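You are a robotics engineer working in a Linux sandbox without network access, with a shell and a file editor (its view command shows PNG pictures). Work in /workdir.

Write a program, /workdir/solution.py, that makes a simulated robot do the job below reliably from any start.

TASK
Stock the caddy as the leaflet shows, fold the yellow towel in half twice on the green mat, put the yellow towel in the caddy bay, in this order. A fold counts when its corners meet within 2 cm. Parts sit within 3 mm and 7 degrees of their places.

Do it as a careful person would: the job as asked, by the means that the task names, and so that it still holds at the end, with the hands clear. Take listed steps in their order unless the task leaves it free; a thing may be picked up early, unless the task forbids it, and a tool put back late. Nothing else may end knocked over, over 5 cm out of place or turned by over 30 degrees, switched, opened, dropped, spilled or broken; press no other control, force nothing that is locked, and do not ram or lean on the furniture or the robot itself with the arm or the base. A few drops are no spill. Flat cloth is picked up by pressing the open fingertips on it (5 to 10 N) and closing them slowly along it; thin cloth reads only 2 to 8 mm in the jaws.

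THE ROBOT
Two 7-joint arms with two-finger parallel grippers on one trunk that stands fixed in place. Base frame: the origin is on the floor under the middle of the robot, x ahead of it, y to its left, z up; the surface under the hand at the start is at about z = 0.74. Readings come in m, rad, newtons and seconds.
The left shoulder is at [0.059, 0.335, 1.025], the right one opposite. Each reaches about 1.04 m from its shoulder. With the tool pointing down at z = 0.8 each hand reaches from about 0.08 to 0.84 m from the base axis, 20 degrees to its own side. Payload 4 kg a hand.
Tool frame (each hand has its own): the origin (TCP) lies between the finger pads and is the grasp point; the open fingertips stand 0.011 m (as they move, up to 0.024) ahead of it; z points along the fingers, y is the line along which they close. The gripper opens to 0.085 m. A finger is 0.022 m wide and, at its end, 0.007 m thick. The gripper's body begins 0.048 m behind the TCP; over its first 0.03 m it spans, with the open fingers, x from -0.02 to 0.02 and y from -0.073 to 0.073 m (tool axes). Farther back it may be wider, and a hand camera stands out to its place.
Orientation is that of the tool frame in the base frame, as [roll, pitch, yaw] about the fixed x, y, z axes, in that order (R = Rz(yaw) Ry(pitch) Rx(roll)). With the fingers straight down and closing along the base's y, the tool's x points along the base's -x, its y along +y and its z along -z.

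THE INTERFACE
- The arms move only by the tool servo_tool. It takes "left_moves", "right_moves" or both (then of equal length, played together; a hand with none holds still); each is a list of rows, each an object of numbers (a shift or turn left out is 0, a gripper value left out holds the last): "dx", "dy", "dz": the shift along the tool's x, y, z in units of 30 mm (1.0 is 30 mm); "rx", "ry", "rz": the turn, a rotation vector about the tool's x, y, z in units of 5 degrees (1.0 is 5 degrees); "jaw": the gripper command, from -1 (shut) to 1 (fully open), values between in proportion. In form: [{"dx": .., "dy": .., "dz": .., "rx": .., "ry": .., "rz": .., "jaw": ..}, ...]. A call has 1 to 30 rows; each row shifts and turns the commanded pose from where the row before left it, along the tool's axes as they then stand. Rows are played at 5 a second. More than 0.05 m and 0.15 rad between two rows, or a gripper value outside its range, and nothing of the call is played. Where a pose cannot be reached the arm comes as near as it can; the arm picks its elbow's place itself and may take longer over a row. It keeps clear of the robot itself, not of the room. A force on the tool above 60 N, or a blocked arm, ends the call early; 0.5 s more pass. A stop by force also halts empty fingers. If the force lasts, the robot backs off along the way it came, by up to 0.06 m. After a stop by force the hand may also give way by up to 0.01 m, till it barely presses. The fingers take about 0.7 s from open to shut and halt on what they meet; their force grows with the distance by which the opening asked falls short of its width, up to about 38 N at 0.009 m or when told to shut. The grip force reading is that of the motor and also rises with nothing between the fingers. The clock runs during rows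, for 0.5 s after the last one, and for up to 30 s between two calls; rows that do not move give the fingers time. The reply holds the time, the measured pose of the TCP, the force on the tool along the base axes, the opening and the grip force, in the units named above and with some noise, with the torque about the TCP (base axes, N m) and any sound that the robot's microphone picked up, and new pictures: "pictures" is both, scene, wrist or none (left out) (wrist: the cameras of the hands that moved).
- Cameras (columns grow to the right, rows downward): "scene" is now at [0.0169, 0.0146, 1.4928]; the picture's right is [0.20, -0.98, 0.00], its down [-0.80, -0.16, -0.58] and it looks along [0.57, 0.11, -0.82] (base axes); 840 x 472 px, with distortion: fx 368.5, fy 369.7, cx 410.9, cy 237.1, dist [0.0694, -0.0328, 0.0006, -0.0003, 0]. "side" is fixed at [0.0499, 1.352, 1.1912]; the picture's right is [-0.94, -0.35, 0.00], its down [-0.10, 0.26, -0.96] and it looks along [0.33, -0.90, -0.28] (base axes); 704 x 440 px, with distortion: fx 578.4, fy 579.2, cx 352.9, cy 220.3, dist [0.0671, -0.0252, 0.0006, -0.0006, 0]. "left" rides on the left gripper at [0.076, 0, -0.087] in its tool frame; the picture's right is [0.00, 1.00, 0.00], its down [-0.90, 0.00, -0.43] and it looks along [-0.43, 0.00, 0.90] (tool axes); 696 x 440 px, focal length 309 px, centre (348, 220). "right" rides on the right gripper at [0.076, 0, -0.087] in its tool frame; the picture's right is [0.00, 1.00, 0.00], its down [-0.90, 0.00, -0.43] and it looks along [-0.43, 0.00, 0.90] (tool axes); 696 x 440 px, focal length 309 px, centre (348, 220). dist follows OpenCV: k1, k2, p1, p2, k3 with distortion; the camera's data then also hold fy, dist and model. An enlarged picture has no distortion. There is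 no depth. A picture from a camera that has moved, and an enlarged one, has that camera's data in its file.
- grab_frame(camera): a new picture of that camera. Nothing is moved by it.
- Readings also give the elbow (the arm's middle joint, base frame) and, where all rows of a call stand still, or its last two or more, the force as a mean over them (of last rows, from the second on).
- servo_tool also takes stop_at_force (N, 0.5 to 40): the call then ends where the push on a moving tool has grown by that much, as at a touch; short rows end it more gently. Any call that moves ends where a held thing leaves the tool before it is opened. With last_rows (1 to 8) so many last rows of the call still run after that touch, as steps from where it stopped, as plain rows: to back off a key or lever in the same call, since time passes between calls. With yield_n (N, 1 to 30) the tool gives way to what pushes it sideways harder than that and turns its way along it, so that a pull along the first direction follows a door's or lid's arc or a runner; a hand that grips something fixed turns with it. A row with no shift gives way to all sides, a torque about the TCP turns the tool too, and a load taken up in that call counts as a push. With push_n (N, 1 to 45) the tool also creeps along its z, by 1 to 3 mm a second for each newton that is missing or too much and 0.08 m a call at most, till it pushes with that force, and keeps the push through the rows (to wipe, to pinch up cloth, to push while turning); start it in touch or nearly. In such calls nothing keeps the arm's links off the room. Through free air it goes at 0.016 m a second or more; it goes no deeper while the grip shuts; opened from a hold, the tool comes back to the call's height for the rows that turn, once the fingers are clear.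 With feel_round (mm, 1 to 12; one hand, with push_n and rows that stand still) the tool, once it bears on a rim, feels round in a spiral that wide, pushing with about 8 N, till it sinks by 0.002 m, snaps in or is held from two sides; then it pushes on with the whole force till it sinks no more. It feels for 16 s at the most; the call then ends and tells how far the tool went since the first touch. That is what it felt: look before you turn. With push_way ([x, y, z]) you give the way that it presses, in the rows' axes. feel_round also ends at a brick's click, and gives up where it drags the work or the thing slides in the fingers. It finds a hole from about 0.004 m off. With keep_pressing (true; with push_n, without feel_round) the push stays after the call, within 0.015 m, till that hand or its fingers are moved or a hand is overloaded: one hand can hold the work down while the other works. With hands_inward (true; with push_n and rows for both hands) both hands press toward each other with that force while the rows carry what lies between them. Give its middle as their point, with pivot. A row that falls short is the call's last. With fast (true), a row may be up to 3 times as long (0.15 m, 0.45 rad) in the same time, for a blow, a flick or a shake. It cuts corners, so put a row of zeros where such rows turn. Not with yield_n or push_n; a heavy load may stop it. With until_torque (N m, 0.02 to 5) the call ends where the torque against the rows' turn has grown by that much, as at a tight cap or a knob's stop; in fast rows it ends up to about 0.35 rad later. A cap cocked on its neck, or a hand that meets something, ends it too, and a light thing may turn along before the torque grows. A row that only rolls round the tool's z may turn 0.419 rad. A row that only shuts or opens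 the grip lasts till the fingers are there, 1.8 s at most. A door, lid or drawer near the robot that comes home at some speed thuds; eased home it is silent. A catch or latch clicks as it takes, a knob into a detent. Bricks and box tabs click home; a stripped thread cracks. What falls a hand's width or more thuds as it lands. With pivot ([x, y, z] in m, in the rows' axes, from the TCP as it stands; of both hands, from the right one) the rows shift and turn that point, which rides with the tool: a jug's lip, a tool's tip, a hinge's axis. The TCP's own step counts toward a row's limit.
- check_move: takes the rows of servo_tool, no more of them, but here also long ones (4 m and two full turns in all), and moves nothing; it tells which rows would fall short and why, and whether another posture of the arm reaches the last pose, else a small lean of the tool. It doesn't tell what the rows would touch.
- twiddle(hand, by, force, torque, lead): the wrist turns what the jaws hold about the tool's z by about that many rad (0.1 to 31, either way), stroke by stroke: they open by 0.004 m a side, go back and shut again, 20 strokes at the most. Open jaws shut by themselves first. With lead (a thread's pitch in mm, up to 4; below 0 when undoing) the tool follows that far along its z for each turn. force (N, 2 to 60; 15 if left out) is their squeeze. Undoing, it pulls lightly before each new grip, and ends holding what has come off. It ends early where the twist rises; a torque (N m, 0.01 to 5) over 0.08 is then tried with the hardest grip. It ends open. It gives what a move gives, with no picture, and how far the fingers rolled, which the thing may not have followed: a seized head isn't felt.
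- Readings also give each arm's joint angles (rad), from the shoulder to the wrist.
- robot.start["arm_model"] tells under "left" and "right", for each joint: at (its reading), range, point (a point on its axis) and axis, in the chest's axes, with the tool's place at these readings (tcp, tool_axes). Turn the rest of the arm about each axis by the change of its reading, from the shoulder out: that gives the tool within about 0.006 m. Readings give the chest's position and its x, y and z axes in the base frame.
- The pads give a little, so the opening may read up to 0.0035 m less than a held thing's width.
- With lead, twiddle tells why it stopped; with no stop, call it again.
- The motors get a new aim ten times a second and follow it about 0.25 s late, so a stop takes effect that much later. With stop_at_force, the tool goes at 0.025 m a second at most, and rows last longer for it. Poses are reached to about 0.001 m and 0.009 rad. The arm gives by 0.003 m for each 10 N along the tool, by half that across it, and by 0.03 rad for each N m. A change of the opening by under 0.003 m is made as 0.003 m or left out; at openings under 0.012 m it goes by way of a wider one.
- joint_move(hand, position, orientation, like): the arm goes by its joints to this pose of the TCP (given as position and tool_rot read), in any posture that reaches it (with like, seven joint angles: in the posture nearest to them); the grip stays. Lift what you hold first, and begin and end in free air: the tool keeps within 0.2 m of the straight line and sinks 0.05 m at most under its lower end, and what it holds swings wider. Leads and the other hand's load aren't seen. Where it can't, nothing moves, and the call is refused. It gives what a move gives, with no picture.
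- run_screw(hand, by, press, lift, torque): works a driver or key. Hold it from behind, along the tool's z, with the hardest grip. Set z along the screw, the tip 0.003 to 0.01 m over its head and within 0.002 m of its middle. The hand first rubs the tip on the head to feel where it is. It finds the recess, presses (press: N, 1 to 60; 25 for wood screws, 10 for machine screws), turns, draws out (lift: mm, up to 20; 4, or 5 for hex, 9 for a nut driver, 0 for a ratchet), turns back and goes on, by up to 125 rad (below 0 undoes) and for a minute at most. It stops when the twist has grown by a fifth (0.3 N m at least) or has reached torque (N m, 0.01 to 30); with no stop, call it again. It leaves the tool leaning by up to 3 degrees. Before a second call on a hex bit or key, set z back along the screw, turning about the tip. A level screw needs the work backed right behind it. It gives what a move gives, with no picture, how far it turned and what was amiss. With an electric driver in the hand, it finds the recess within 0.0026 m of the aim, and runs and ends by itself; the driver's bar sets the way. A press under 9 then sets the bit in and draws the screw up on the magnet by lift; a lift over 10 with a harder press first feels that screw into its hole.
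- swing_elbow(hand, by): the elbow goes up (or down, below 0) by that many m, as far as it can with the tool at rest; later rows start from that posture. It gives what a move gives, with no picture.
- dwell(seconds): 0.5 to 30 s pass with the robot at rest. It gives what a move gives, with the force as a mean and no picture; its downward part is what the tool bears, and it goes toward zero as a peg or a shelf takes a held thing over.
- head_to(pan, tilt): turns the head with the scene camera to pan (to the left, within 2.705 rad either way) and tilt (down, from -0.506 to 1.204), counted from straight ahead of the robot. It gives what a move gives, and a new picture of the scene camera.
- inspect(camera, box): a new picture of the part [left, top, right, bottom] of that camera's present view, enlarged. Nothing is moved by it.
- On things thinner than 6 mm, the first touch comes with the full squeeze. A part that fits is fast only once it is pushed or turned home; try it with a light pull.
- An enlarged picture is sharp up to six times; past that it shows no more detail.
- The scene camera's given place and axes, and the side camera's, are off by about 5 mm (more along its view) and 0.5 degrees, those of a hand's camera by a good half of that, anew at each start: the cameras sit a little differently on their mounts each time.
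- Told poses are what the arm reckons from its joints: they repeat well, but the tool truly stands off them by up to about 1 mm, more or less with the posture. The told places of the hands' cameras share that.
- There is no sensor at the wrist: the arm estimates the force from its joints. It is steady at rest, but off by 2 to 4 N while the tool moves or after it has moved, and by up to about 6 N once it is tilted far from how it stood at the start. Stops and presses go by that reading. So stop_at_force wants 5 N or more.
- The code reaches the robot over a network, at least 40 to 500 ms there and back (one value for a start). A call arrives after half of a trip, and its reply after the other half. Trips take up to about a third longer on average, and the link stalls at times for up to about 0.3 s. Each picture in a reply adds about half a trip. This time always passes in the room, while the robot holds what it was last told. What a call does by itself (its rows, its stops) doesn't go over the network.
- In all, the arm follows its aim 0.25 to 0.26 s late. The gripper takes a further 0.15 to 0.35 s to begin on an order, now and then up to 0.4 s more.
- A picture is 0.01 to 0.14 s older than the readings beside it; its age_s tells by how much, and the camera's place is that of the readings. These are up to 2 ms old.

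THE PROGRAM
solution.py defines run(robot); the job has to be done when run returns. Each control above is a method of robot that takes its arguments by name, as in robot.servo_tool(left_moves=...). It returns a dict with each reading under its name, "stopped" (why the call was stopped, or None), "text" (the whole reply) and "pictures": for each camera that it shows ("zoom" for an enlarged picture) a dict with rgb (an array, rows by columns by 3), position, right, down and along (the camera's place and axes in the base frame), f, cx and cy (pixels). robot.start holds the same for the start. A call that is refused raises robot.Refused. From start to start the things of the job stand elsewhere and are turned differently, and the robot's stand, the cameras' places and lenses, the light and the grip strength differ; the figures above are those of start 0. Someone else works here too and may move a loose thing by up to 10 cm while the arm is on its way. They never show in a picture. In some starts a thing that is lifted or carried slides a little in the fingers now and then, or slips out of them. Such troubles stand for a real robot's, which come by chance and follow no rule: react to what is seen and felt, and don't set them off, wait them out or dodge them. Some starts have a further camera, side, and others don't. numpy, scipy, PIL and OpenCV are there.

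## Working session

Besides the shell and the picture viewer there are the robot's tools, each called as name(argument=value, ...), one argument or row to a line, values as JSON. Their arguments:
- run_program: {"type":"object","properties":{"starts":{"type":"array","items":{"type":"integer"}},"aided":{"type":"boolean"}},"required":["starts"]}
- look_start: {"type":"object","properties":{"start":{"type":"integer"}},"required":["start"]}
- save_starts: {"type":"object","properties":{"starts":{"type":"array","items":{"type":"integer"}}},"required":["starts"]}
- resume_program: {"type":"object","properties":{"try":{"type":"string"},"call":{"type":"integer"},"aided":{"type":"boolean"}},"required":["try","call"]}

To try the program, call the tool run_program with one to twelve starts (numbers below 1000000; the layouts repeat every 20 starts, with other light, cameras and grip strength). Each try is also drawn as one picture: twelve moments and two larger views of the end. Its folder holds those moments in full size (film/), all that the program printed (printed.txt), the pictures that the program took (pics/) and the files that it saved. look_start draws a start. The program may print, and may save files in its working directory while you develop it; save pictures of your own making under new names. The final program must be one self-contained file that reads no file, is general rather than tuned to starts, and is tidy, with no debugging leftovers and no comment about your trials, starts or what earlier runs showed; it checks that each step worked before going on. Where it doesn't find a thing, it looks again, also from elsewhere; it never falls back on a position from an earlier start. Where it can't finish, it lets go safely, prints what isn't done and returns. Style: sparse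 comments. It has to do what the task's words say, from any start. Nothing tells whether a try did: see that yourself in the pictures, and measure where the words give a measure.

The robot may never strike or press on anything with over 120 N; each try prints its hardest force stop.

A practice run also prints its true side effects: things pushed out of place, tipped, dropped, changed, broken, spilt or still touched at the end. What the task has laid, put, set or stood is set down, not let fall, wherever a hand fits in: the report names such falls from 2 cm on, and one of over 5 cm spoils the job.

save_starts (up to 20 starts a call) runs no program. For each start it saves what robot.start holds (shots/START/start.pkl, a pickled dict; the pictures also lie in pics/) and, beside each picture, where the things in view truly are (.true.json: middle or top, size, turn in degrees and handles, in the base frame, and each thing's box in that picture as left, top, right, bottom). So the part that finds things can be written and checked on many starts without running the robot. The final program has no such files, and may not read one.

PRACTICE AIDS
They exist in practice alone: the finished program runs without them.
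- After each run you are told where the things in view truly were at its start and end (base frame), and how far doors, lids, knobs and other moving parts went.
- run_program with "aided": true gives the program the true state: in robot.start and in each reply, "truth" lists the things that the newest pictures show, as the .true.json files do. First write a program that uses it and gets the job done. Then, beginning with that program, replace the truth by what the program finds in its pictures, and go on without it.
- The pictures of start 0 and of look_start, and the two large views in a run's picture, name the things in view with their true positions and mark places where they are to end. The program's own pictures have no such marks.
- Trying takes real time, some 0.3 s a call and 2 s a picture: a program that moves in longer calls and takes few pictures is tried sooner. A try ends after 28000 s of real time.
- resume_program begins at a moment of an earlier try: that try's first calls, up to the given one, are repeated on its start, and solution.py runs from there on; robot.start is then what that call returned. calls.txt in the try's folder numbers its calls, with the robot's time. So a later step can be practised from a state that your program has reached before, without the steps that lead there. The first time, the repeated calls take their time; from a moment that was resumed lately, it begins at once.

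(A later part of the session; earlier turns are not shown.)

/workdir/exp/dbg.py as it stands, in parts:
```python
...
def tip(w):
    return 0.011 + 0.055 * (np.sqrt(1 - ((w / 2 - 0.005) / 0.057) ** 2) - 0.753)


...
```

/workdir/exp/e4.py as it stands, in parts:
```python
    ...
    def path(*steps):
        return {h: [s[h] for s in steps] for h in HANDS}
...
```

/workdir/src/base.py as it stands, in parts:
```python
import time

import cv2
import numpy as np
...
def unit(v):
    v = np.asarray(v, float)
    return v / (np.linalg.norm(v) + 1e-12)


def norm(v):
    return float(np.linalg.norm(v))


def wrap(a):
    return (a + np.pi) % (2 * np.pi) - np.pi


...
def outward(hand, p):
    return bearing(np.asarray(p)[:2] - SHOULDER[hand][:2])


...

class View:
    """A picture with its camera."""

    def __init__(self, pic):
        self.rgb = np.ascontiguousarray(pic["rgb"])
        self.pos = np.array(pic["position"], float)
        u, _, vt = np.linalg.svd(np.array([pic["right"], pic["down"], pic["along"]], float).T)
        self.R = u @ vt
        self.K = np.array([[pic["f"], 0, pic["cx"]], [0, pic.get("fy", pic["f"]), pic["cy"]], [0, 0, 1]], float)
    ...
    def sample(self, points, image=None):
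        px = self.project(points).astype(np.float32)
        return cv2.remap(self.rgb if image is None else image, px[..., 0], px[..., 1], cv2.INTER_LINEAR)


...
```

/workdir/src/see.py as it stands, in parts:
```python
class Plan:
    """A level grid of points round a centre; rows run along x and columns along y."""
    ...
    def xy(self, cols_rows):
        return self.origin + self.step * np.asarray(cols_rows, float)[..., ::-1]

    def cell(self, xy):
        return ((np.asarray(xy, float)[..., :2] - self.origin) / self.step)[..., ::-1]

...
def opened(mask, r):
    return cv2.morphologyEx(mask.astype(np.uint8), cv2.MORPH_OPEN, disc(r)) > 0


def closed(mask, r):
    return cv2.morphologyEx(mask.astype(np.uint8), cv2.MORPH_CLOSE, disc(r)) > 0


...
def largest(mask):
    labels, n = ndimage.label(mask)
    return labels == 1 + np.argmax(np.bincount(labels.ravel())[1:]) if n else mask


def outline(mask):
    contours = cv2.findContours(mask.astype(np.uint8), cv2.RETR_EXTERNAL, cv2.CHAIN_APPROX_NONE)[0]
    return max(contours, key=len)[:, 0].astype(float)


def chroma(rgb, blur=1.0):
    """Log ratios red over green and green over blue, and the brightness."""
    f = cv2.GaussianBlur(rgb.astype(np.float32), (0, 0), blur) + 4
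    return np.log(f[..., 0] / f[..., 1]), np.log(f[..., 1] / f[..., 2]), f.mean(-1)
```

```bash
cd /workdir && cat src/see.py exp/dbg.py exp/e4.py mk.sh mont.py
```

```text
class Plan:
    """A level grid of points round a centre; rows run along x and columns along y."""

    def __init__(self, centre, half, step, z):
        self.n = 2 * int(half / step) + 1
        self.step, self.z = step, z
        self.origin = np.asarray(centre[:2], float) - step * (self.n // 2)
        i, j = np.mgrid[:self.n, :self.n]
        self.points = np.dstack([self.origin[0] + step * i, self.origin[1] + step * j, np.full(i.shape, z)])

    def xy(self, cols_rows):
        return self.origin + self.step * np.asarray(cols_rows, float)[..., ::-1]

    def cell(self, xy):
        return ((np.asarray(xy, float)[..., :2] - self.origin) / self.step)[..., ::-1]

    def fill(self, polygon):
        mask = np.zeros((self.n, self.n), np.uint8)
        cv2.fillPoly(mask, [np.round(16 * self.cell(polygon)).astype(np.int32)], 1, shift=4)
        return mask > 0


def disc(r):
    return cv2.getStructuringElement(cv2.MORPH_ELLIPSE, (2 * r + 1, 2 * r + 1))


def opened(mask, r):
    return cv2.morphologyEx(mask.astype(np.uint8), cv2.MORPH_OPEN, disc(r)) > 0


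def closed(mask, r):
    return cv2.morphologyEx(mask.astype(np.uint8), cv2.MORPH_CLOSE, disc(r)) > 0


def grown(mask, r):
    return (cv2.dilate if r > 0 else cv2.erode)(mask.astype(np.uint8), disc(abs(r))) > 0


def largest(mask):
    labels, n = ndimage.label(mask)
    return labels == 1 + np.argmax(np.bincount(labels.ravel())[1:]) if n else mask


def outline(mask):
    contours = cv2.findContours(mask.astype(np.uint8), cv2.RETR_EXTERNAL, cv2.CHAIN_APPROX_NONE)[0]
    return max(contours, key=len)[:, 0].astype(float)


def chroma(rgb, blur=1.0):
    """Log ratios red over green and green over blue, and the brightness."""
    f = cv2.GaussianBlur(rgb.astype(np.float32), (0, 0), blur) + 4
    return np.log(f[..., 0] / f[..., 1]), np.log(f[..., 1] / f[..., 2]), f.mean(-1)


def log(*a):
    with open("log.txt", "a") as f:
        print(*a, file=f)


def thing(b, name):
    for t in b.state.get("truth", []):
        if t["name"] == name:
            return t


def towel(b):
    return thing(b, "yellow towel")


def mm(v):
    return np.round(np.asarray(v, float) * 1000).astype(int).tolist()


def show(b, tag="", hands=HANDS):
    s = b.state
    log(tag, "t", s["clock"], (s.get("stopped") or "")[:70])
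    for h in hands:
        y, l = yaw_lean(b.rot(h))
        log("   ", h, mm(s[h + "_position"]), "yaw %.0f lean %.0f" % (np.degrees(y), np.degrees(norm(l))), "F", s[h + "_force"], "w", s[h + "_gripper_width"], "g", s[h + "_grasp_force"])
    t = towel(b)
    if t:
        log("    towel", mm(t["own_corners"]), t["lies_open"], t["top_z"])


def snap(b, name, reply, cam):
    cv2.imwrite(name + ".jpg", reply["pictures"][cam]["rgb"][:, :, ::-1])


def tip(w):
    return 0.011 + 0.055 * (np.sqrt(1 - ((w / 2 - 0.005) / 0.057) ** 2) - 0.753)


def pinch_pose(hand, xy, yaw, least=0.0):
    o = outward(hand, xy)
    best = None
    for off in np.radians(np.arange(-90, 91, 7.5)):
        y = o + np.pi + (yaw + off - o + np.pi / 2) % np.pi - np.pi / 2
        for lean in np.arange(least, 0.9, 0.05):
            R = down(y, -lean * heading(y))
            if all(in_reach(hand, at(xy, 0.75) - k * R[:, 2], R) for k in (0.0, 0.1)):
                if best is None or abs(off) + 0.7 * lean < best[0]:
                    best = abs(off) + 0.7 * lean, R
                break
    return best[1]


def pinch(b, hand, xy, yaw, w=0.04, z=0.742, hover=0.08, pictures=None, force=7, steps=6, least=0.0):
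    R = pinch_pose(hand, xy, yaw, least)
    lean = norm(yaw_lean(R)[1])
    g = at(xy, z + 0.011 * np.sin(lean))
    b.go({hand: [(g - R[:, 2] * hover, R, w), (g - R[:, 2] * (tip(w) + 0.006),)]})
    b.play({hand: [{"jaw": b.jaw[hand]}] * 2 + [{"jaw": float(j)} for j in np.linspace(b.jaw[hand], -1, steps + 1)[1:]]}, push_n=force, pictures=pictures)


def survey(b, mat, hand="left"):
    o = outward(hand, mat)
    p = at(mat[:2] - 0.12 * heading(o), 1.12)
    return b.move(hand, p, down(o + np.pi, 0.42 * heading(o)), 0.085, pictures="wrist")


_note = Body.note


def note(self, reply):
    for line in reply.get("text", "").split("\n"):
        if not line.startswith(("clock", "left_", "right_", "chest", "head", "left joints", "right joints", "taken")) and "times; it has" not in line and line:
            log("      >", reply.get("clock"), line[:260])
    return _note(self, reply)


Body.note = note


def run(robot):
    b = Body(robot)
    mat = np.array([0.5, 0.285, 0.742])
    t = towel(b)
    cs, c = np.array(t["own_corners"]), np.array(t["centre"])
    b.move("left", [0.45, 0.5, 0.95], down(np.pi))
    b.move("right", [0.45, -0.1, 1.0], down(np.pi))
    for h, k in (("right", cs[0]), ("left", cs[3])):
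        d = unit((k - c)[:2])
        pinch(b, h, k[:2] - 0.022 * d, bearing(d) + 0, 0.05, pictures="wrist")
        show(b, "pinched " + h)
    def both(x, z, half, lean):
        return {h: (np.array([x, mat[1] + s * half, z]), reaching(h, [x, mat[1] + s * half, z], np.pi, [lean, 0])) for h, s in zip(HANDS, (1, -1))}
    def path(*steps):
        return {h: [s[h] for s in steps] for h in HANDS}
    b.go({h: [(b.pos(h) + [0, 0, 0.15], reaching(h, b.pos(h) + [0, 0, 0.15], *yaw_lean(b.rot(h))))] for h in HANDS})
    b.go(path(both(mat[0] + 0.1, 1.1, 0.11, 0.3)), pictures="scene")
    show(b, "up")
    b.go(path(both(mat[0] + 0.1, 1.1, 0.16, 0.3)), pictures="both", stop_at_force=5)
    show(b, "taut")
    half = norm(b.pos("left") - b.pos("right")) / 2 - 0.005
    b.go(path(both(mat[0] + 0.2, 1.08, half, 0.3), both(mat[0] + 0.19, 1.02, half, 0.3), both(mat[0] + 0.12, 1.0, half, 0.3), both(mat[0] - 0.14, 0.775, half, 0.2)), speed=0.12, pictures="both")
    show(b, "laid")
    b.go({h: [(None, None, 0.03)] * 3 + [(b.pos(h) + [-0.02, 0, 0.03],), (b.pos(h) + [0, 0, 0.15],)] for h in HANDS})
    b.move("right", [0.45, -0.1, 1.0], down(np.pi))
    snap(b, "flat", survey(b, mat), "left")
    show(b, "end")
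#!/bin/bash
cat "$@" > /workdir/solution.py
python3 -m py_compile /workdir/solution.py
import sys, glob, cv2, numpy as np, os
# usage: mont.py run[,run] cols width pattern...
cols=int(sys.argv[2]); W=int(sys.argv[3]); H=int(W*float(os.environ.get('AR',0.6)))
fs=[]
for r in sys.argv[1].split(','):
  for d in ([r] if os.path.isdir(r) else [f'runs/{r}'] if os.path.isdir(f'runs/{r}') else sorted(glob.glob(f'runs/{r}*'))):
    for p in sys.argv[4:]:
        fs+=sorted(glob.glob(f'{d}/pics/{p}*.png')) or sorted(glob.glob(f'{d}/{p}*.png')) or sorted(glob.glob(f'{d}/{p}*.jpg'))
ims=[]
for f in fs:
    im=cv2.imread(f); s=min(W/im.shape[1],H/im.shape[0])
    im=cv2.resize(im,None,fx=s,fy=s,interpolation=cv2.INTER_AREA if s<1 else cv2.INTER_CUBIC)
    c=np.zeros((H,W,3),np.uint8); c[:min(H,im.shape[0]),:min(W,im.shape[1])]=im[:H,:W]
    n=f.split('/')[1].split('start')[-1]+':'+os.path.basename(f)[:-4]
    cv2.putText(c,n,(4,14),0,0.45,(0,0,0),3); cv2.putText(c,n,(4,14),0,0.45,(255,255,255),1)
    ims.append(c)
while len(ims)%cols: ims.append(np.zeros((H,W,3),np.uint8))
cv2.imwrite(os.environ.get('OUT','tmp/m.png'),np.vstack([np.hstack(ims[i:i+cols]) for i in range(0,len(ims),cols)]))
print(len(fs))
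```

View /workdir/start0/pics/000_scene.png

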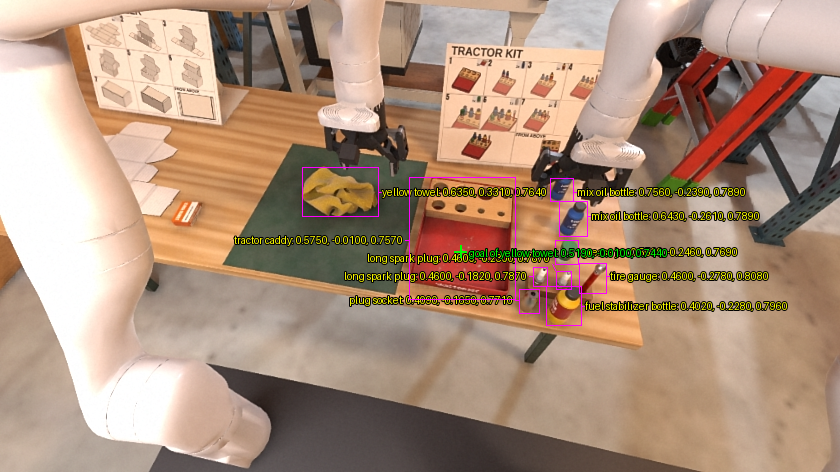

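```bash
cd /workdir && ls runs/009_start3 runs/009_start3/pics shots/3 shots/3/pics; cat shots/3/pics/*scene.true.json | head -c 7000; cat runs/009_start3/log.txt
```

```text
runs/009_start3:
calls.txt
film
film.png
flat.jpg
log.txt
pics
printed.txt
solution.py

runs/009_start3/pics:
031_left.json
031_left.png
037_right.json
037_right.png
040_left.json
040_left.png
043_scene.json
043_scene.png
044_left.json
044_left.png
044_right.json
044_right.png
044_scene.json
044_scene.png
045_left.json
045_left.png
045_right.json
045_right.png
045_scene.json
045_scene.png
048_left.json
048_left.png

shots/3:
pics
start.pkl

shots/3/pics:
000_left.json
000_left.png
000_left.true.json
000_right.json
000_right.png
000_right.true.json
000_scene.json
000_scene.png
000_scene.true.json
000_side.json
000_side.png
000_side.true.json
{"time_s": 0.0, "things": [{"name": "mix oil bottle", "centre": [0.481, -0.371, 0.789], "size": [0.036, 0.036, 0.098], "yaw": 1.0, "tilt": 0, "foot_top_z": [0.74, 0.838], "box": [556, 215, 585, 247]}, {"name": "mix oil bottle", "centre": [0.593, -0.341, 0.789], "size": [0.036, 0.036, 0.098], "yaw": -35.0, "tilt": 0, "foot_top_z": [0.74, 0.838], "box": [538, 179, 563, 211]}, {"name": "fuel stabilizer bottle", "centre": [0.368, -0.379, 0.796], "size": [0.042, 0.042, 0.112], "yaw": -148.0, "tilt": 0, "foot_top_z": [0.74, 0.852], "box": [567, 254, 604, 289]}, {"name": "grease jar", "centre": [0.669, -0.241, 0.769], "size": [0.034, 0.034, 0.058], "yaw": -125.0, "tilt": 0, "foot_top_z": [0.74, 0.798], "box": [500, 167, 516, 187]}, {"name": "plug socket", "centre": [0.524, -0.264, 0.771], "size": [0.027, 0.027, 0.063], "yaw": 54.0, "tilt": 0, "foot_top_z": [0.74, 0.803], "box": [514, 208, 530, 230]}, {"name": "long spark plug", "centre": [0.36, -0.232, 0.787], "size":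 [0.023, 0.02, 0.086], "yaw": 0.0, "tilt": 0, "foot_top_z": [0.744, 0.83], "box": [513, 263, 526, 279]}, {"name": "long spark plug", "centre": [0.36, -0.28, 0.787], "size": [0.023, 0.02, 0.086], "yaw": 0.0, "tilt": 0, "foot_top_z": [0.744, 0.83], "box": [534, 264, 549, 280]}, {"name": "tire gauge", "centre": [0.36, -0.328, 0.808], "size": [0.018, 0.018, 0.127], "yaw": 0.0, "tilt": 0, "foot_top_z": [0.744, 0.871], "box": [555, 255, 581, 281]}, {"name": "yellow towel", "centre": [0.514, 0.246, 0.762], "corners": [[0.439, 0.284, 0.745], [0.457, 0.155, 0.785], [0.583, 0.211, 0.777], [0.601, 0.331, 0.745]], "top_z": 0.791, "own_corners": [[0.49, 0.266, 0.743], [0.498, 0.161, 0.782], [0.457, 0.155, 0.785], [0.597, 0.281, 0.743]], "lies_open": 0.25, "box": [294, 190, 362, 245]}, {"name": "green mat", "top": [0.5, 0.285, 0.742], "size": [0.42, 0.44], "yaw": -90.0}, {"name": "caddy bay", "top": [0.419, -0.06, 0.744], "size": [0.214, 0.196], "yaw": -90.0}, {"name": "tractor caddy", "centre": [0.475, -0.06, 0.757], "size": [0.222, 0.316, 0.034], "yaw": -90.0, "tilt": 0, "foot_top_z": [0.74, 0.774], "box": [398, 182, 493, 296]}]}pinched right t 87.2 
    left [450, 500, 951] yaw 180 lean 0 F [-1.0, -0.4, 0.8] w 0.0852 g 0.1
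    right [668, 272, 766] yaw -175 lean 49 F [-0.8, -6.2, 7.3] w 0.0024 g 41.0
    towel [[700, 276, 759], [509, 207, 743], [565, 189, 799], [485, 425, 772]] 0.34 0.799
pinched left t 98.4 
    left [498, 402, 768] yaw 113 lean 1 F [4.6, 1.8, 6.8] w 0.0029 g 8.1
    right [668, 272, 766] yaw -175 lean 49 F [-0.9, -6.1, 7.3] w 0.0024 g 40.7
    towel [[700, 276, 759], [509, 207, 743], [565, 190, 800], [496, 426, 756]] 0.34 0.8
up t 102.8 
    left [600, 395, 1100] yaw 180 lean 17 F [-0.3, -0.9, 0.8] w 0.0024 g 6.8
    right [600, 174, 1098] yaw -180 lean 28 F [1.9, -2.0, -0.5] w 0.0024 g 40.6
    towel [[628, 179, 1080], [558, 152, 837], [609, 322, 883], [581, 404, 1082]] 0.15 1.099
      > 104.8 stopped in row 2 (right hand): the force on the tool changed by as much as was asked; the commanded pose now lies on the row's line, as far along as the tool got
taut t 104.8 stopped in row 2 (right hand): the force on the tool changed by as muc
    left [601, 416, 1100] yaw -180 lean 17 F [0.2, -2.5, 0.4] w 0.0024 g 7.3
    right [600, 153, 1100] yaw 180 lean 27 F [1.0, 0.9, -1.0] w 0.0024 g 41.0
    towel [[627, 157, 1081], [555, 161, 839], [574, 338, 896], [581, 426, 1083]] 0.13 1.1
laid t 111.0 
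    left [359, 414, 776] yaw -180 lean 7 F [1.4, 0.0, 0.4] w 0.0024 g 6.7
    right [361, 157, 776] yaw -180 lean 12 F [1.1, -0.2, -0.4] w 0.0024 g 40.8
    towel [[382, 158, 750], [573, 157, 743], [518, 335, 743], [337, 424, 763]] 0.6 0.78
end t 118.0 
    left [380, 298, 1120] yaw 173 lean 24 F [0.1, 0.4, 1.2] w 0.0852 g 0.1
    right [449, -100, 1000] yaw -180 lean 0 F [-0.9, 1.7, 0.4] w 0.0304 g 0.1
    towel [[381, 162, 763], [573, 157, 743], [518, 335, 743], [348, 435, 751]] 0.66 0.773
```

```bash
cd /workdir && python3 mont.py 009_start3 3 600 031 040 043 044_scene 045_scene 048
```

```text
6
```

View /workdir/tmp/m.png

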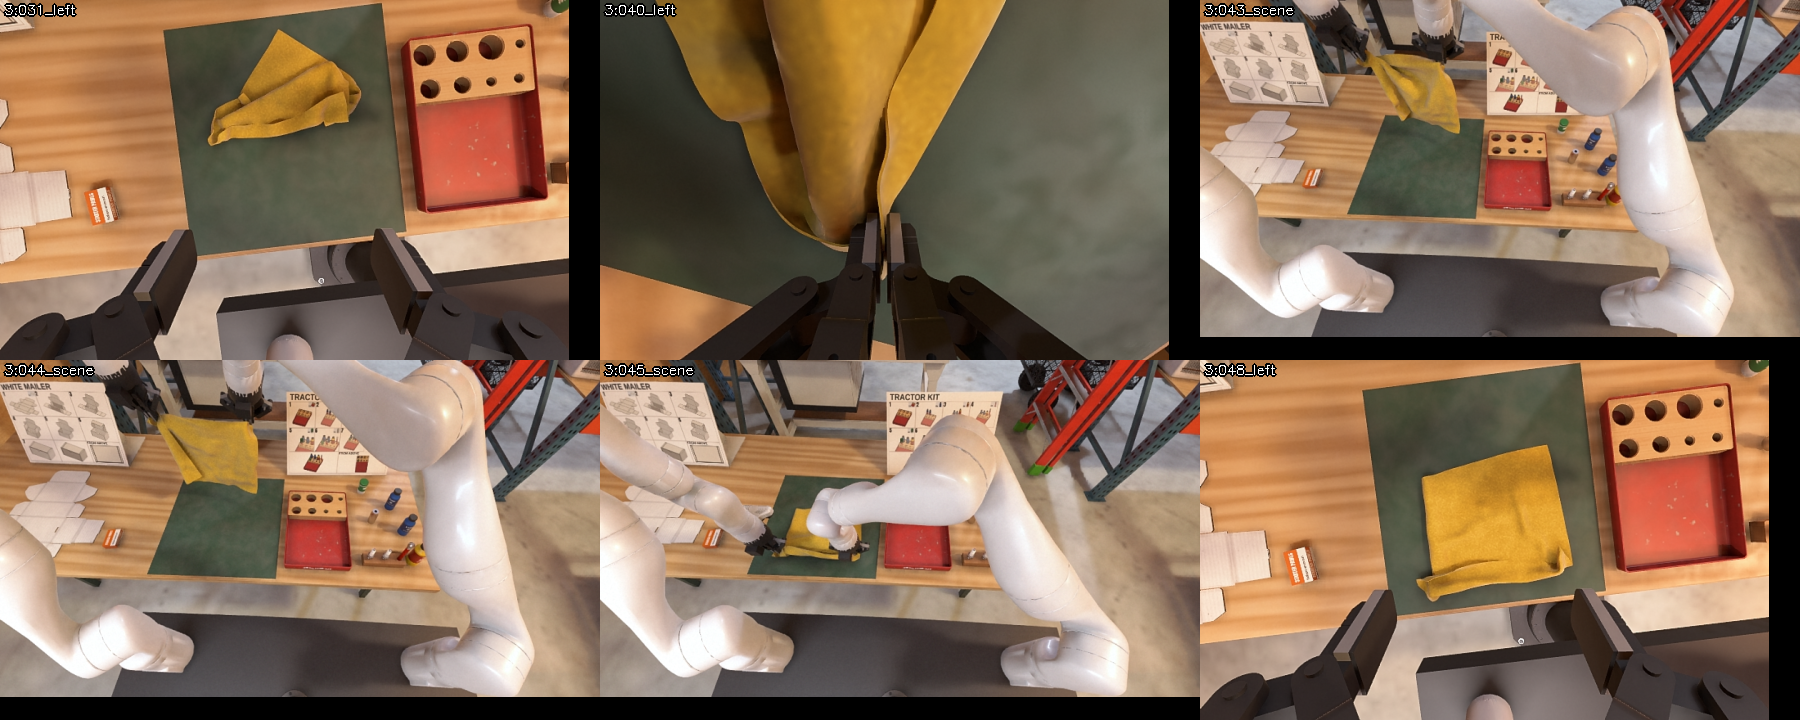

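```bash
cd /workdir && python3 - <<'E'
import json,glob,numpy as np
for s in range(20):
    T={}
    for f in glob.glob(f'shots/{s}/pics/*.true.json'):
        for t in json.load(open(f))['things']: T[t['name']]=t
    m=T['green mat']['top']; t=T['yellow towel']
    print(s,m[:2], 'R dist %.2f'%np.hypot(m[0]-.059,m[1]+.335), np.round((np.array(t['own_corners'])-m)*1000).astype(int).tolist(), t['lies_open'], len(glob.glob(f'shots/{s}/pics/*side.png')))
E
python3 -c "import mujoco" ; nproc
```

```text
0 [0.6, 0.335] R dist 0.86 [[18, 4, 1], [16, -101, 8], [2, -95, 17], [92, 55, 1]] 0.24 1
1 [0.65, 0.235] R dist 0.82 [[-30, -14, 1], [-49, -121, 22], [-82, -97, 31], [61, 28, 1]] 0.24 1
2Traceback (most recent call last):
  File "<stdin>", line 6, in <module>
KeyError: 'green mat'
```

```bash
cd /workdir && ls runs/005_start0 runs/005_start0/pics && python3 mont.py 005 4 480 00[1-3]_left
```

```text
runs/005_start0:
calls.txt
film
film.png
pics
printed.txt
solution.py

runs/005_start0/pics:
000_left.json
000_left.png
000_right.json
000_right.png
000_scene.json
000_scene.png
000_side.json
000_side.png
001_left.json
001_left.png
006_left.json
006_left.png
006_scene.json
006_scene.png
010_left.json
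010_left.png
015_left.json
015_left.png
015_scene.json
015_scene.png
019_left.json
019_left.png
8
```

```bash
cd /workdir && python3 - <<'E'
import json,glob,numpy as np
for s in range(20):
    T={}
    for f in glob.glob(f'shots/{s}/pics/*.true.json'):
        for t in json.load(open(f))['things']: T[t['name']]=t
    m=np.array(T['tractor caddy']['centre'])+[.025,.345,-.015]; t=T['yellow towel']
    print(s,m[:2].round(3), 'R dist %.2f'%np.hypot(m[0]-.059,m[1]+.335), np.round((np.array(t['own_corners'])-m)*1000).astype(int).tolist(), t['lies_open'], len(glob.glob(f'shots/{s}/pics/*side.png')))
E
python3 mont.py 005 3 640 001_left
```

```text
0 [0.6   0.335] R dist 0.86 [[18, 4, 1], [16, -101, 8], [2, -95, 17], [92, 55, 1]] 0.24 1
1 [0.65  0.235] R dist 0.82 [[-30, -14, 1], [-49, -121, 22], [-82, -97, 31], [61, 28, 1]] 0.24 1
2 [0.6   0.235] R dist 0.79 [[-46, 29, 1], [-71, -72, 15], [-90, -58, 20], [45, 62, 1]] 0.19 1
3 [0.5   0.285] R dist 0.76 [[-10, -19, 1], [-2, -124, 40], [-43, -130, 43], [97, -4, 1]] 0.25 1
4 [0.55  0.285] R dist 0.79 [[2, 76, 1], [-11, -25, 5], [-17, -17, 27], [86, 127, 1]] 0.2 1
5 [0.5   0.135] R dist 0.64 [[-50, 63, 1], [-81, -58, 36], [-97, -26, 27], [65, 71, 1]] 0.26 1
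6 [0.5   0.285] R dist 0.76 [[8, -8, 1], [17, -130, 35], [-28, -67, 37], [124, 30, 1]] 0.24 1
7 [0.5   0.335] R dist 0.80 [[33, -44, 1], [-47, -109, 4], [-45, -125, 15], [162, -22, 2]] 0.28 1
8 [0.55  0.285] R dist 0.79 [[39, -31, 1], [14, -146, 26], [2, -105, 31], [149, 0, 1]] 0.24 1
9 [0.5   0.135] R dist 0.64 [[23, 30, 1], [-2, -80, 33], [-5, -84, 40], [134, 76, 1]] 0.27 1
10 [0.45  0.285] R dist 0.73 [[37, 17, 1], [60, -85, 39], [2, -56, 8], [106, 50, 1]] 0.2 1
11 [0.5   0.235] R dist 0.72 [[-27, 38, 1], [-100, -43, 12], [-78, -53, 33], [102, 64, 1]] 0.26 1
12 [0.55  0.185] R dist 0.72 [[89, 17, 1], [70, -101, 37], [73, -109, 35], [224, 36, 0]] 0.31 1
13 [0.6   0.285] R dist 0.82 [[-7, 45, 1], [33, -63, 22], [-50, -6, 19], [74, 99, 2]] 0.21 1
14 [0.55  0.185] R dist 0.72 [[78, -5, 1], [-1, -73, 3], [23, -108, 16], [200, 22, 1]] 0.3 1
15 [0.5   0.235] R dist 0.72 [[-19, -37, 1], [-44, -129, 14], [-43, -136, 11], [90, 1, 1]] 0.25 1
16 [0.6   0.285] R dist 0.82 [[26, 24, 1], [27, -86, 39], [-9, -34, 42], [119, 48, 1]] 0.23 1
17 [0.6   0.285] R dist 0.82 [[0, -7, 1], [-7, -116, 40], [-10, -115, 32], [93, 34, 1]] 0.23 1
18 [0.5   0.185] R dist 0.68 [[21, -57, 1], [53, -168, 39], [15, -159, 18], [107, -31, 1]] 0.2 1
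19 [0.5   0.235] R dist 0.72 [[7, 44, 1], [-60, -28, 10], [-37, -44, 40], [131, 57, 1]] 0.26 1
8
```

View /workdir/tmp/m.png

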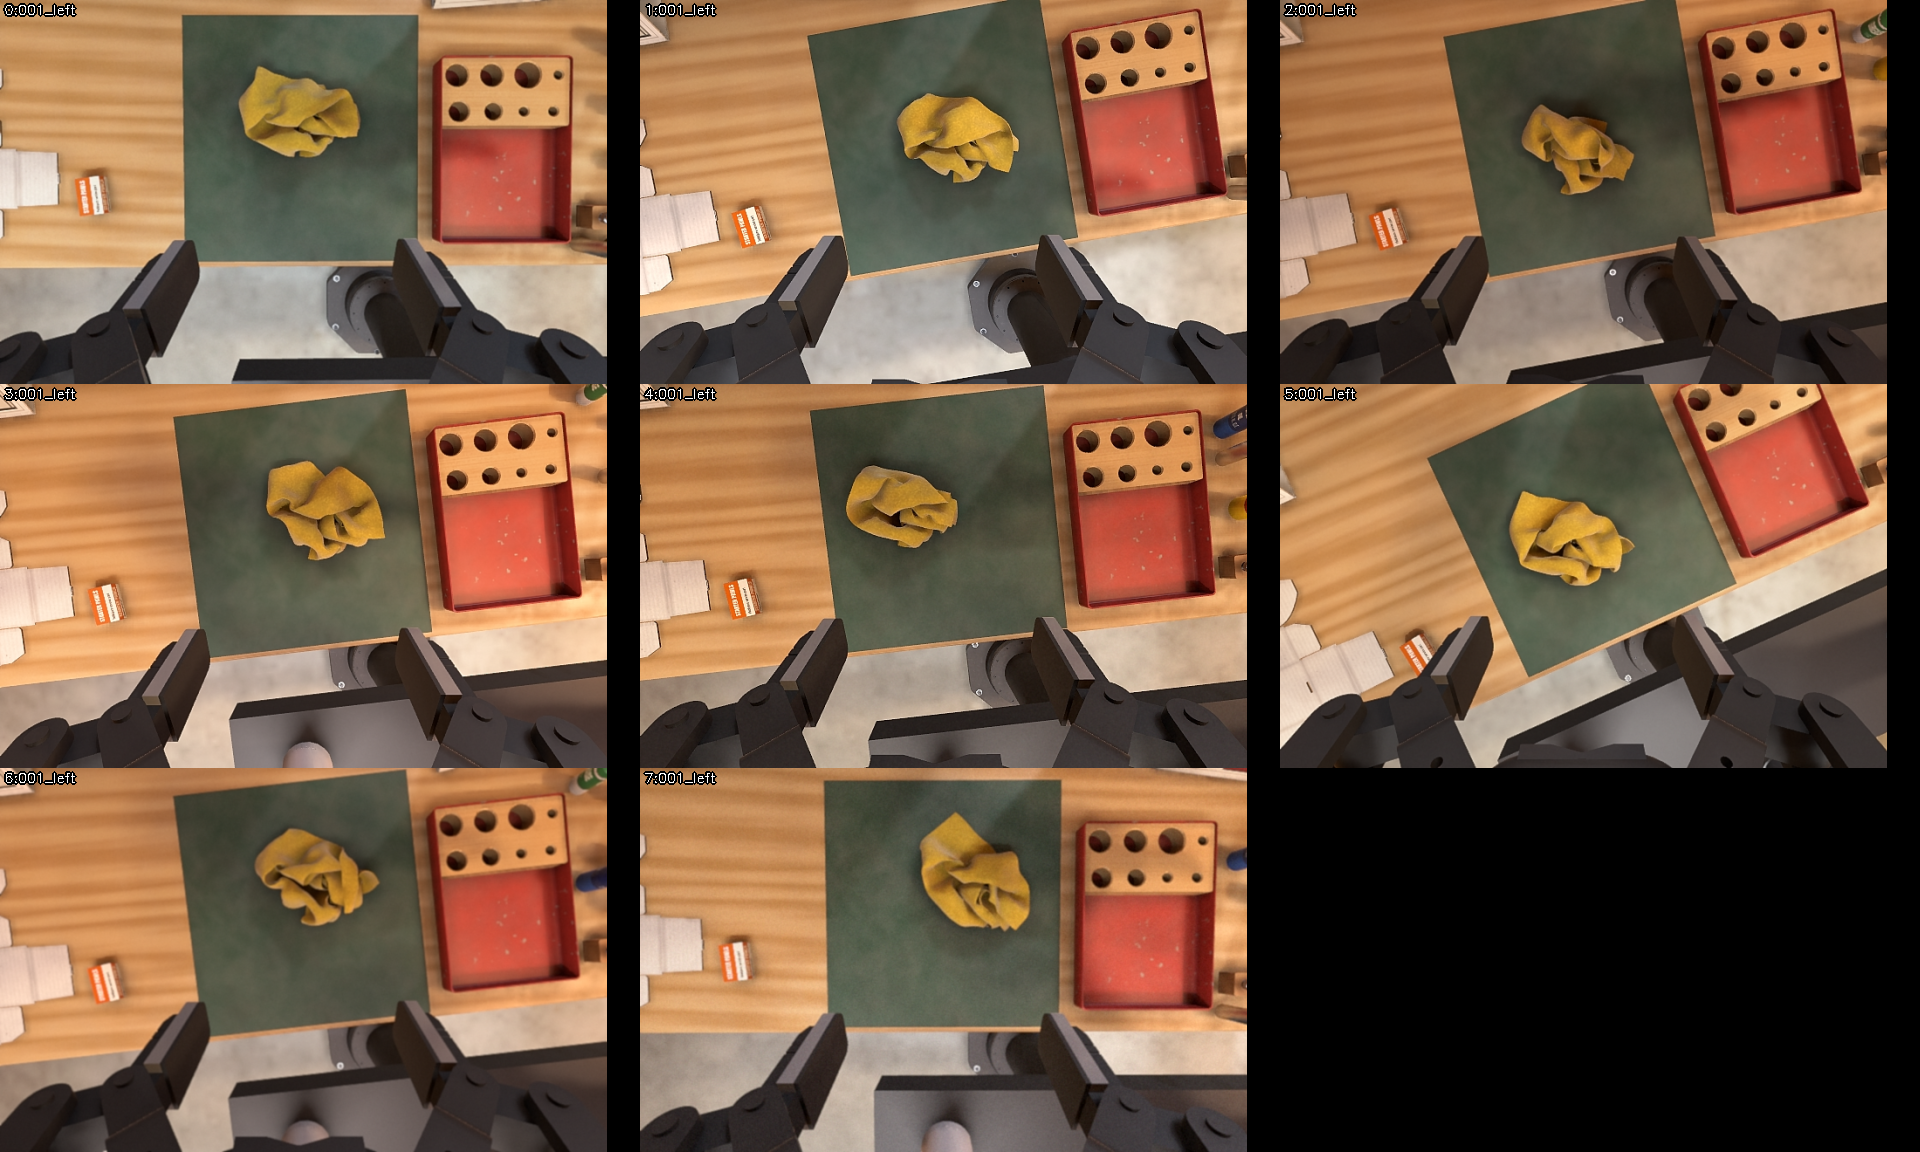

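```bash
cd /workdir && cat src/base.py src/see.py > tmp/lib.py && python3 - <<'E'
import sys; sys.path.insert(0,'tmp')
from lib import *
import pickle
s=pickle.load(open('shots/0/start.pkl','rb'))
out=[]
for cam,h in (('side','left'),('scene','left'),('scene','right')):
    v=View(s['pictures'][cam])
    p=np.array(s[h+'_position']); R=Rot.from_euler('xyz',s[h+'_tool_rot']).as_matrix()
    u=R[:,0] if cam=='side' else R[:,1]
    i,j=np.mgrid[-350:50:0.6,-150:150:0.6]/1000
    im=v.sample(p+i[...,None]*R[:,2]+j[...,None]*u)[:,:,::-1].copy()
    for k in range(-150,151,50): cv2.line(im,(int((k+150)/.6),0),(int((k+150)/.6),700),(255,255,0),1)
    for k in range(-350,51,50): cv2.line(im,(0,int((k+350)/.6)),(700,int((k+350)/.6)),(255,255,0),1)
    out.append(im)
cv2.imwrite('tmp/m.png',np.hstack(out))
E
```

```text
(no output)
```

View /workdir/tmp/m.png

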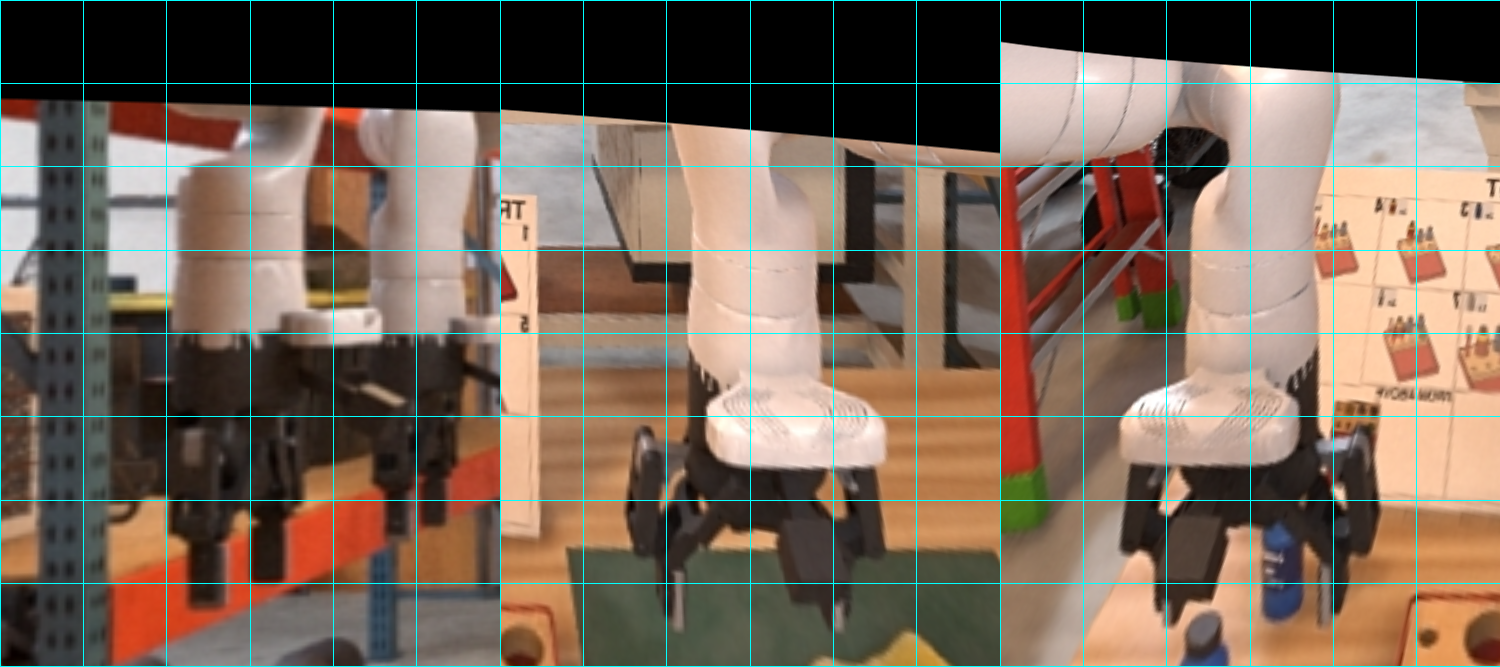

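```bash
cd /workdir && for r in 007 008; do echo == $r; grep -n "push_n" runs/${r}_start3/solution.py | cut -c1-220; cat runs/${r}_start3/log.txt | cut -c1-260 | head -30; done; cat runs/009_start3/calls.txt | cut -c1-200
```

```text
== 007
246:    b.play({hand: [{"jaw": b.jaw[hand]}] * 2 + [{"jaw": float(j)} for j in np.linspace(b.jaw[hand], -1, steps + 1)[1:]]}, push_n=force, pictures=pictures)
      > 41.6 right hand out of reach, approached as far as the arm can: row 20 (row 20: joint 4 at its end (1 is at the shoulder); short by 0.016 m and 0.105 rad)
pinched right t 44.0 
    left [450, 499, 951] yaw 180 lean 0 F [-0.3, -0.6, -0.1] w 0.0852 g 0.1
    right [519, 140, 838] yaw -82 lean 50 F [-1.4, 0.5, 1.4] w 0.0 g 31.3
    towel [[591, 261, 743], [518, 174, 750], [478, 280, 772], [545, 538, 744]] 0.36 0.783
pinched left t 55.6 
    left [544, 517, 766] yaw -96 lean 0 F [-0.5, 0.4, 5.7] w 0.0065 g 4.1
    right [519, 140, 838] yaw -82 lean 50 F [-1.2, 0.5, 2.2] w 0.0 g 30.6
    towel [[591, 261, 743], [519, 175, 751], [489, 285, 758], [548, 540, 741]] 0.35 0.782
      > 62.4 right hand out of reach, approached as far as the arm can: row 3 (row 3: joint 4, 6 at its end (1 is at the shoulder); short by 0.019 m and 0.0 rad)
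up t 67.4 
    left [599, 395, 1101] yaw -180 lean 29 F [-0.4, 0.0, 1.6] w 0.0024 g 40.5
    right [599, 175, 1100] yaw -180 lean 29 F [0.4, -1.7, -0.8] w 0.0 g 30.8
    towel [[608, 451, 800], [544, 371, 743], [570, 378, 874], [634, 383, 1094]] 0.14 1.095
taut t 70.1 
    left [600, 446, 1100] yaw -180 lean 29 F [-0.5, -1.4, 1.0] w 0.0024 g 40.6
    right [600, 125, 1100] yaw -180 lean 28 F [0.7, -1.3, -0.6] w 0.0 g 30.5
    towel [[601, 504, 800], [549, 410, 743], [573, 429, 873], [634, 433, 1093]] 0.14 1.094
      > 72.3 right hand out of reach, approached as far as the arm can: row 5 (row 5: joint 4 at its end (1 is at the shoulder); short by 0.019 m and 0.0 rad)
laid t 72.3 
    left [700, 439, 1080] yaw 180 lean 29 F [-1.6, 0.2, 0.7] w 0.0024 g 41.0
    right [682, 127, 1083] yaw 180 lean 29 F [0.8, -1.3, -0.6] w 0.0 g 31.3
    towel [[727, 486, 779], [607, 431, 746], [669, 422, 853], [734, 426, 1073]] 0.15 1.074
      > 76.2 right hand out of reach, approached as far as the arm can: row 6 (row 6: joint 4 at its end (1 is at the shoulder); short by 0.011 m and 0.0 rad)
end t 82.1 
    left [381, 298, 1121] yaw 174 lean 24 F [1.1, 0.4, -0.2] w 0.0852 g 0.1
    right [450, -101, 1002] yaw -180 lean 0 F [0.3, 1.0, -0.5] w 0.03 g 0.1
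    towel [[715, 489, 743], [608, 430, 743], [661, 435, 744], [742, 452, 774]] 0.19 0.823
== 008
258:    b.play({hand: [{"jaw": b.jaw[hand]}] * 2 + [{"jaw": float(j)} for j in np.linspace(b.jaw[hand], -1, steps + 1)[1:]]}, push_n=force, pictures=pictures)
pinched right t 43.5 
    left [449, 501, 951] yaw 180 lean 0 F [1.5, -0.1, -0.1] w 0.0852 g 0.0
    right [484, 300, 770] yaw -124 lean 15 F [-4.1, 2.6, 7.0] w 0.0029 g 39.1
    towel [[591, 262, 743], [510, 182, 750], [475, 284, 770], [540, 539, 748]] 0.34 0.783
pinched left t 55.0 
    left [545, 517, 767] yaw -95 lean 0 F [-1.6, 0.0, 7.1] w 0.0079 g 6.6
    right [484, 299, 770] yaw -125 lean 15 F [-3.2, 2.7, 7.3] w 0.0029 g 38.7
    towel [[591, 262, 743], [512, 182, 750], [475, 284, 770], [549, 538, 741]] 0.34 0.781
up t 60.3 
    left [601, 387, 1101] yaw 180 lean 29 F [2.5, -10.5, 0.7] w 0.0024 g 36.5
    right [596, 183, 1098] yaw -179 lean 34 F [-1.7, 10.5, -3.0] w 0.0032 g 39.6
    towel [[648, 277, 827], [590, 192, 957], [581, 182, 1095], [635, 380, 1085]] 0.14 1.104
      > 61.6 stopped in row 1 (left hand): the force on the tool changed by as much as was asked; the commanded pose now lies on the row's line, as far along as the tool got
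taut t 61.6 stopped in row 1 (left hand): the force on the tool changed by as much
    left [601, 384, 1102] yaw 180 lean 29 F [0.5, -3.9, 2.5] w 0.0024 g 35.6
    right [592, 185, 1100] yaw -178 lean 33 F [-0.5, 4.5, -1.3] w 0.0032 g 39.1
    towel [[619, 275, 823], [597, 195, 955], [577, 184, 1097], [635, 377, 1087]] 0.12 1.105
      > 66.7 left hand out of reach, approached as far as the arm can: row 18 (row 18: joint 4 at its end (1 is at the shoulder); short by 0.012 m and 0.035 rad)
laid t 66.7 
    left [523, 384, 917] yaw 180 lean 52 F [-0.6, -2.1, 1.4] w 0.0024 g 35.5
    right [518, 189, 911] yaw 180 lean 32 F [-0.2, 1.5, -1.6] w 0.0029 g 38.8
    towel [[694, 276, 743], [521, 213, 772], [503, 189, 908], [560, 377, 915]] 0.29 0.917
      > 69.3 left hand out of reach, approached as far as the arm can: row 4 (row 4: joint 4 at its end (1 is at the shoulder); short by 0.022 m and 0.0 rad)
end t 75.4 
    left [382, 299, 1120] yaw 173 lean 24 F [-0.2, -0.6, 0.5] w 0.0852 g 0.0
    right [450, -100, 1000] yaw 180 lean 0 F [0.0, -0.5, 0.9] w 0.03 g 0.0
    towel [[694, 276, 743], [512, 209, 743], [547, 181, 798], [486, 422, 775]] 0.37 0.798
1 5.6 s servo_tool
2 8.5 s servo_tool
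3 15.9 s servo_tool
4 19.2 s servo_tool
5 22.8 s servo_tool
6 26.4 s servo_tool
7 28.8 s servo_tool
8 31.0 s servo_tool
9 36.2 s servo_tool
10 39.5 s servo_tool
11 43.5 s servo_tool
12 46.8 s servo_tool
13 55.0 s servo_tool
14 56.6 s servo_tool
15 60.3 s servo_tool
16 61.6 s servo_tool
17 66.7 s servo_tool
18 69.3 s servo_tool
19 71.6 s servo_tool
20 75.4 s servo_tool
21 78.2 s servo_tool
22 79.0 s servo_tool
23 82.4 s servo_tool
24 87.2 s servo_tool
25 90.8 s servo_tool
26 98.4 s servo_tool
27 100.0 s servo_tool
28 102.8 s servo_tool
29 104.8 s servo_tool
30 111.0 s servo_tool
31 114.0 s servo_tool
32 116.2 s servo_tool
33 118.0 s servo_tool
```

```bash
cd /workdir && python3 - <<'E'
import re
s=open('src/base.py').read()
s=s.replace("import time\n\n","")
s=s.replace('''class View:''','''def tip(w):
    """How far the fingertips stand ahead of the TCP at this opening."""
    return 0.011 + 0.055 * (np.sqrt(1 - ((w / 2 - 0.005) / 0.057) ** 2) - 0.753)


def hand_balls(p, R, w):
    """Fingers, gripper, cameras and wrist as rows of centre and radius; the fingers come first."""
    balls = [(0, s * (w / 2 + 0.004), z, 0.012) for z in (0.005, -0.012) for s in (-1, 1)]
    for s in (-1, 1):
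        balls += [(0, s * (w / 2 + 0.008), -0.03, 0.017), (0, s * (w / 4 + 0.034), -0.06, 0.02), (0.055, s * 0.028, -0.152, 0.025)]
    balls += [(0, 0, -0.09, 0.04), (0, 0, -0.13, 0.042), (0, 0, -0.18, 0.042), (0, 0, -0.24, 0.055), (0, 0, -0.31, 0.07)]
    balls = np.array(balls + [(0.076, 0, -0.1, 0.02)])
    return np.c_[p + balls[:, :3] @ R.T, balls[:, 3]]


def gap_to_posts(balls, posts):
    """The least distance to upright cylinders given as rows of x, y, radius, top."""
    if not len(posts):
        return 1.0
    posts = np.asarray(posts, float)
    aside = np.linalg.norm(balls[:, None, :2] - posts[:, :2], axis=-1) - posts[:, 2]
    above = balls[:, None, 2] - posts[:, 3]
    return float((np.hypot(np.maximum(aside, 0), np.maximum(above, 0)) - balls[:, None, 3]).min())


def gap_between(a, b):
    return float((np.linalg.norm(a[:, None, :3] - b[:, :3], axis=-1) - a[:, None, 3] - b[:, 3]).min())


def roll(hand, p, yaw):
    """The last joint's turn from its natural place; its stops lie near half a turn either way."""
    return wrap(yaw - outward(hand, p) - np.pi)


class View:''')
open('src/base.py','w').write(s)
E
cat > src/cloth.py <<'E'


TABLE, MAT = 0.74, 0.742
SIDE = 0.30
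PINCH = 0.04


def left_of(v):
    return np.array([-v[1], v[0]])


class Cloth:
    """The towel's outline as seen from above."""

    def __init__(self, view, mat, z=MAT + 0.003):
        self.plan = plan = Plan(mat, 0.36, 0.0015, z)
        rg, gb, light = chroma(view.sample(plan.points))
        on_mat = np.abs(plan.points[..., :2] - mat[:2]).max(-1) < 0.19
        green = on_mat & (light > 15) & (rg < np.percentile(rg[on_mat], 20) + 0.08)
        rg, gb = rg - np.median(rg[green]), gb - np.median(gb[green])
        yellow = (gb > 0.42) & (rg > 0.12) & (rg < 0.65) | on_mat & (gb > 0.3) & (rg > 0.2)
        self.mask = ndimage.binary_fill_holes(largest(closed(opened(yellow, 2), 2)))
        self.area = self.mask.sum() * plan.step ** 2
        if self.area < 0.002:
            return
        self.depth = ndimage.distance_transform_edt(self.mask) * plan.step
        rim = ndimage.gaussian_filter1d(plan.xy(outline(self.mask)), 1.5, axis=0, mode="wrap")
        if np.sum(rim[:, 0] * np.roll(rim[:, 1], -1) - rim[:, 1] * np.roll(rim[:, 0], -1)) < 0:
            rim = rim[::-1]
        run = np.r_[0, np.cumsum(np.linalg.norm(np.diff(rim, axis=0), axis=1))]
        self.rim = np.c_[tuple(np.interp(np.arange(0, run[-1], 0.002), run, c) for c in rim.T)]
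        self.centre = plan.points[self.mask][:, :2].mean(0)

    def inside(self, xy):
        c = self.plan.cell(xy)
        return ndimage.map_coordinates(self.depth, [c[..., 1], c[..., 0]], order=1)

    def bend(self, k):
        """The left turn of the outline at each point, between chords of k points."""
        a, b = self.rim - np.roll(self.rim, k, 0), np.roll(self.rim, -k, 0) - self.rim
        return np.arctan2(a[:, 0] * b[:, 1] - a[:, 1] * b[:, 0], (a * b).sum(1))

    def tips(self):
        """Points that stick out: index on the outline, and how much each is like a free corner."""
        near, mid, far = self.bend(6), self.bend(14), self.bend(30)
        both = near + mid
        peaks = np.flatnonzero((both == ndimage.maximum_filter1d(both, 21, mode="wrap")) & (both > 0.7))
        odd = ((near - 1.4) ** 2 + (mid - 1.5) ** 2 + (far - 1.55) ** 2) / 0.35 ** 2
        return [(i, float(np.exp(-odd[i] / 2))) for i in peaks]

    def inward(self, i):
        n = len(self.rim)
        return left_of(unit(self.rim[(i + 14) % n] - self.rim[i - 14]))

    def stray(self, i, j):
        """How far the outline from i on to j strays from a straight line."""
        part = np.roll(self.rim, -i, 0)[:(j - i) % len(self.rim) + 1]
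        return float(np.abs((part - part[0]) @ left_of(unit(part[-1] - part[0]))).max())

    def foothold(self, corner, closing, w):
        """The point nearest to the corner at which both fingertips rest on cloth."""
        grid = corner + np.mgrid[-0.07:0.07:0.002, -0.07:0.07:0.002].reshape(2, -1).T
        tips = np.array([s * (w / 2 + 0.003) * closing + t * left_of(closing) for s in (-1, 1) for t in (-0.007, 0.007)])
        lack = np.maximum(0.003 - self.inside(grid[:, None] + tips), 0).sum(1)
        return grid[np.argmin(np.linalg.norm(grid - corner, axis=1) + 12 * lack)]
E
cat > tmp/t1.py <<'E'
import sys,glob,json; sys.path.insert(0,'tmp')
from lib import *
def load(f):
    j=json.load(open(f[:-4]+'.json')); j=j.get('camera',j)
    j['rgb']=cv2.imread(f)[:,:,::-1]
    return View(j)
def caddy(s):
    for f in glob.glob(f'shots/{s%20}/pics/*.true.json'):
        for t in json.load(open(f))['things']:
            if t['name']=='tractor caddy': return np.array(t['centre'])
def draw(v,c,W=380):
    im=v.sample(c.plan.points)[:,:,::-1].copy()
    cv2.polylines(im,[np.round(c.plan.cell(c.rim)).astype(np.int32)],True,(255,0,0),1)
    marks=[(c.plan.cell(c.rim[i]),q) for i,q in c.tips()]
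    im=im[::-1,::-1].copy(); n=c.plan.n-1
    for p,q in marks:
        p=(n-p).astype(int); cv2.circle(im,tuple(map(int,p)),4,(0,0,255),1); cv2.putText(im,'%d'%(q*100),(int(p[0])+4,int(p[1])),0,0.5,(255,255,255),1)
    im=im[50:-50,50:-50].copy()
    cv2.putText(im,'%.2f'%(c.area/.09),(4,16),0,0.6,(255,255,255),2)
    return im
if __name__=='__main__':
    out=[]
    for s in range(8):
        mat=caddy(s)+[.025,.345,0]
        for n in ('001','010','019'):
            v=load(f'runs/005_start{s}/pics/{n}_left.png'); out.append(draw(v,Cloth(v,mat)))
    cv2.imwrite('tmp/m.png',np.vstack([np.hstack(out[i:i+6]) for i in range(0,24,6)]))
E
cat src/base.py src/see.py src/cloth.py > tmp/lib.py; cat runs/005_start0/pics/001_left.json | head -c 600; python3 tmp/t1.py
```

```text
{"position": [0.5146, 0.336, 1.2285], "right": [0.0014, -1.0, 0.0054], "down": [-0.9996, -0.0013, 0.0272], "along": [-0.0272, -0.0054, -0.9996], "f": 309.0, "cx": 348.0, "cy": 220.0, "age_s": 0.026}Traceback (most recent call last):
  File "/workdir/tmp/t1.py", line 26, in <module>
    v=load(f'runs/005_start{s}/pics/{n}_left.png'); out.append(draw(v,Cloth(v,mat)))
  File "/workdir/tmp/t1.py", line 4, in load
    j=json.load(open(f[:-4]+'.json')); j=j.get('camera',j)
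                ~~~~^^^^^^^^^^^^^^^^
FileNotFoundError: [Errno 2] No such file or directory: 'runs/005_start1/pics/019_left.json'
```

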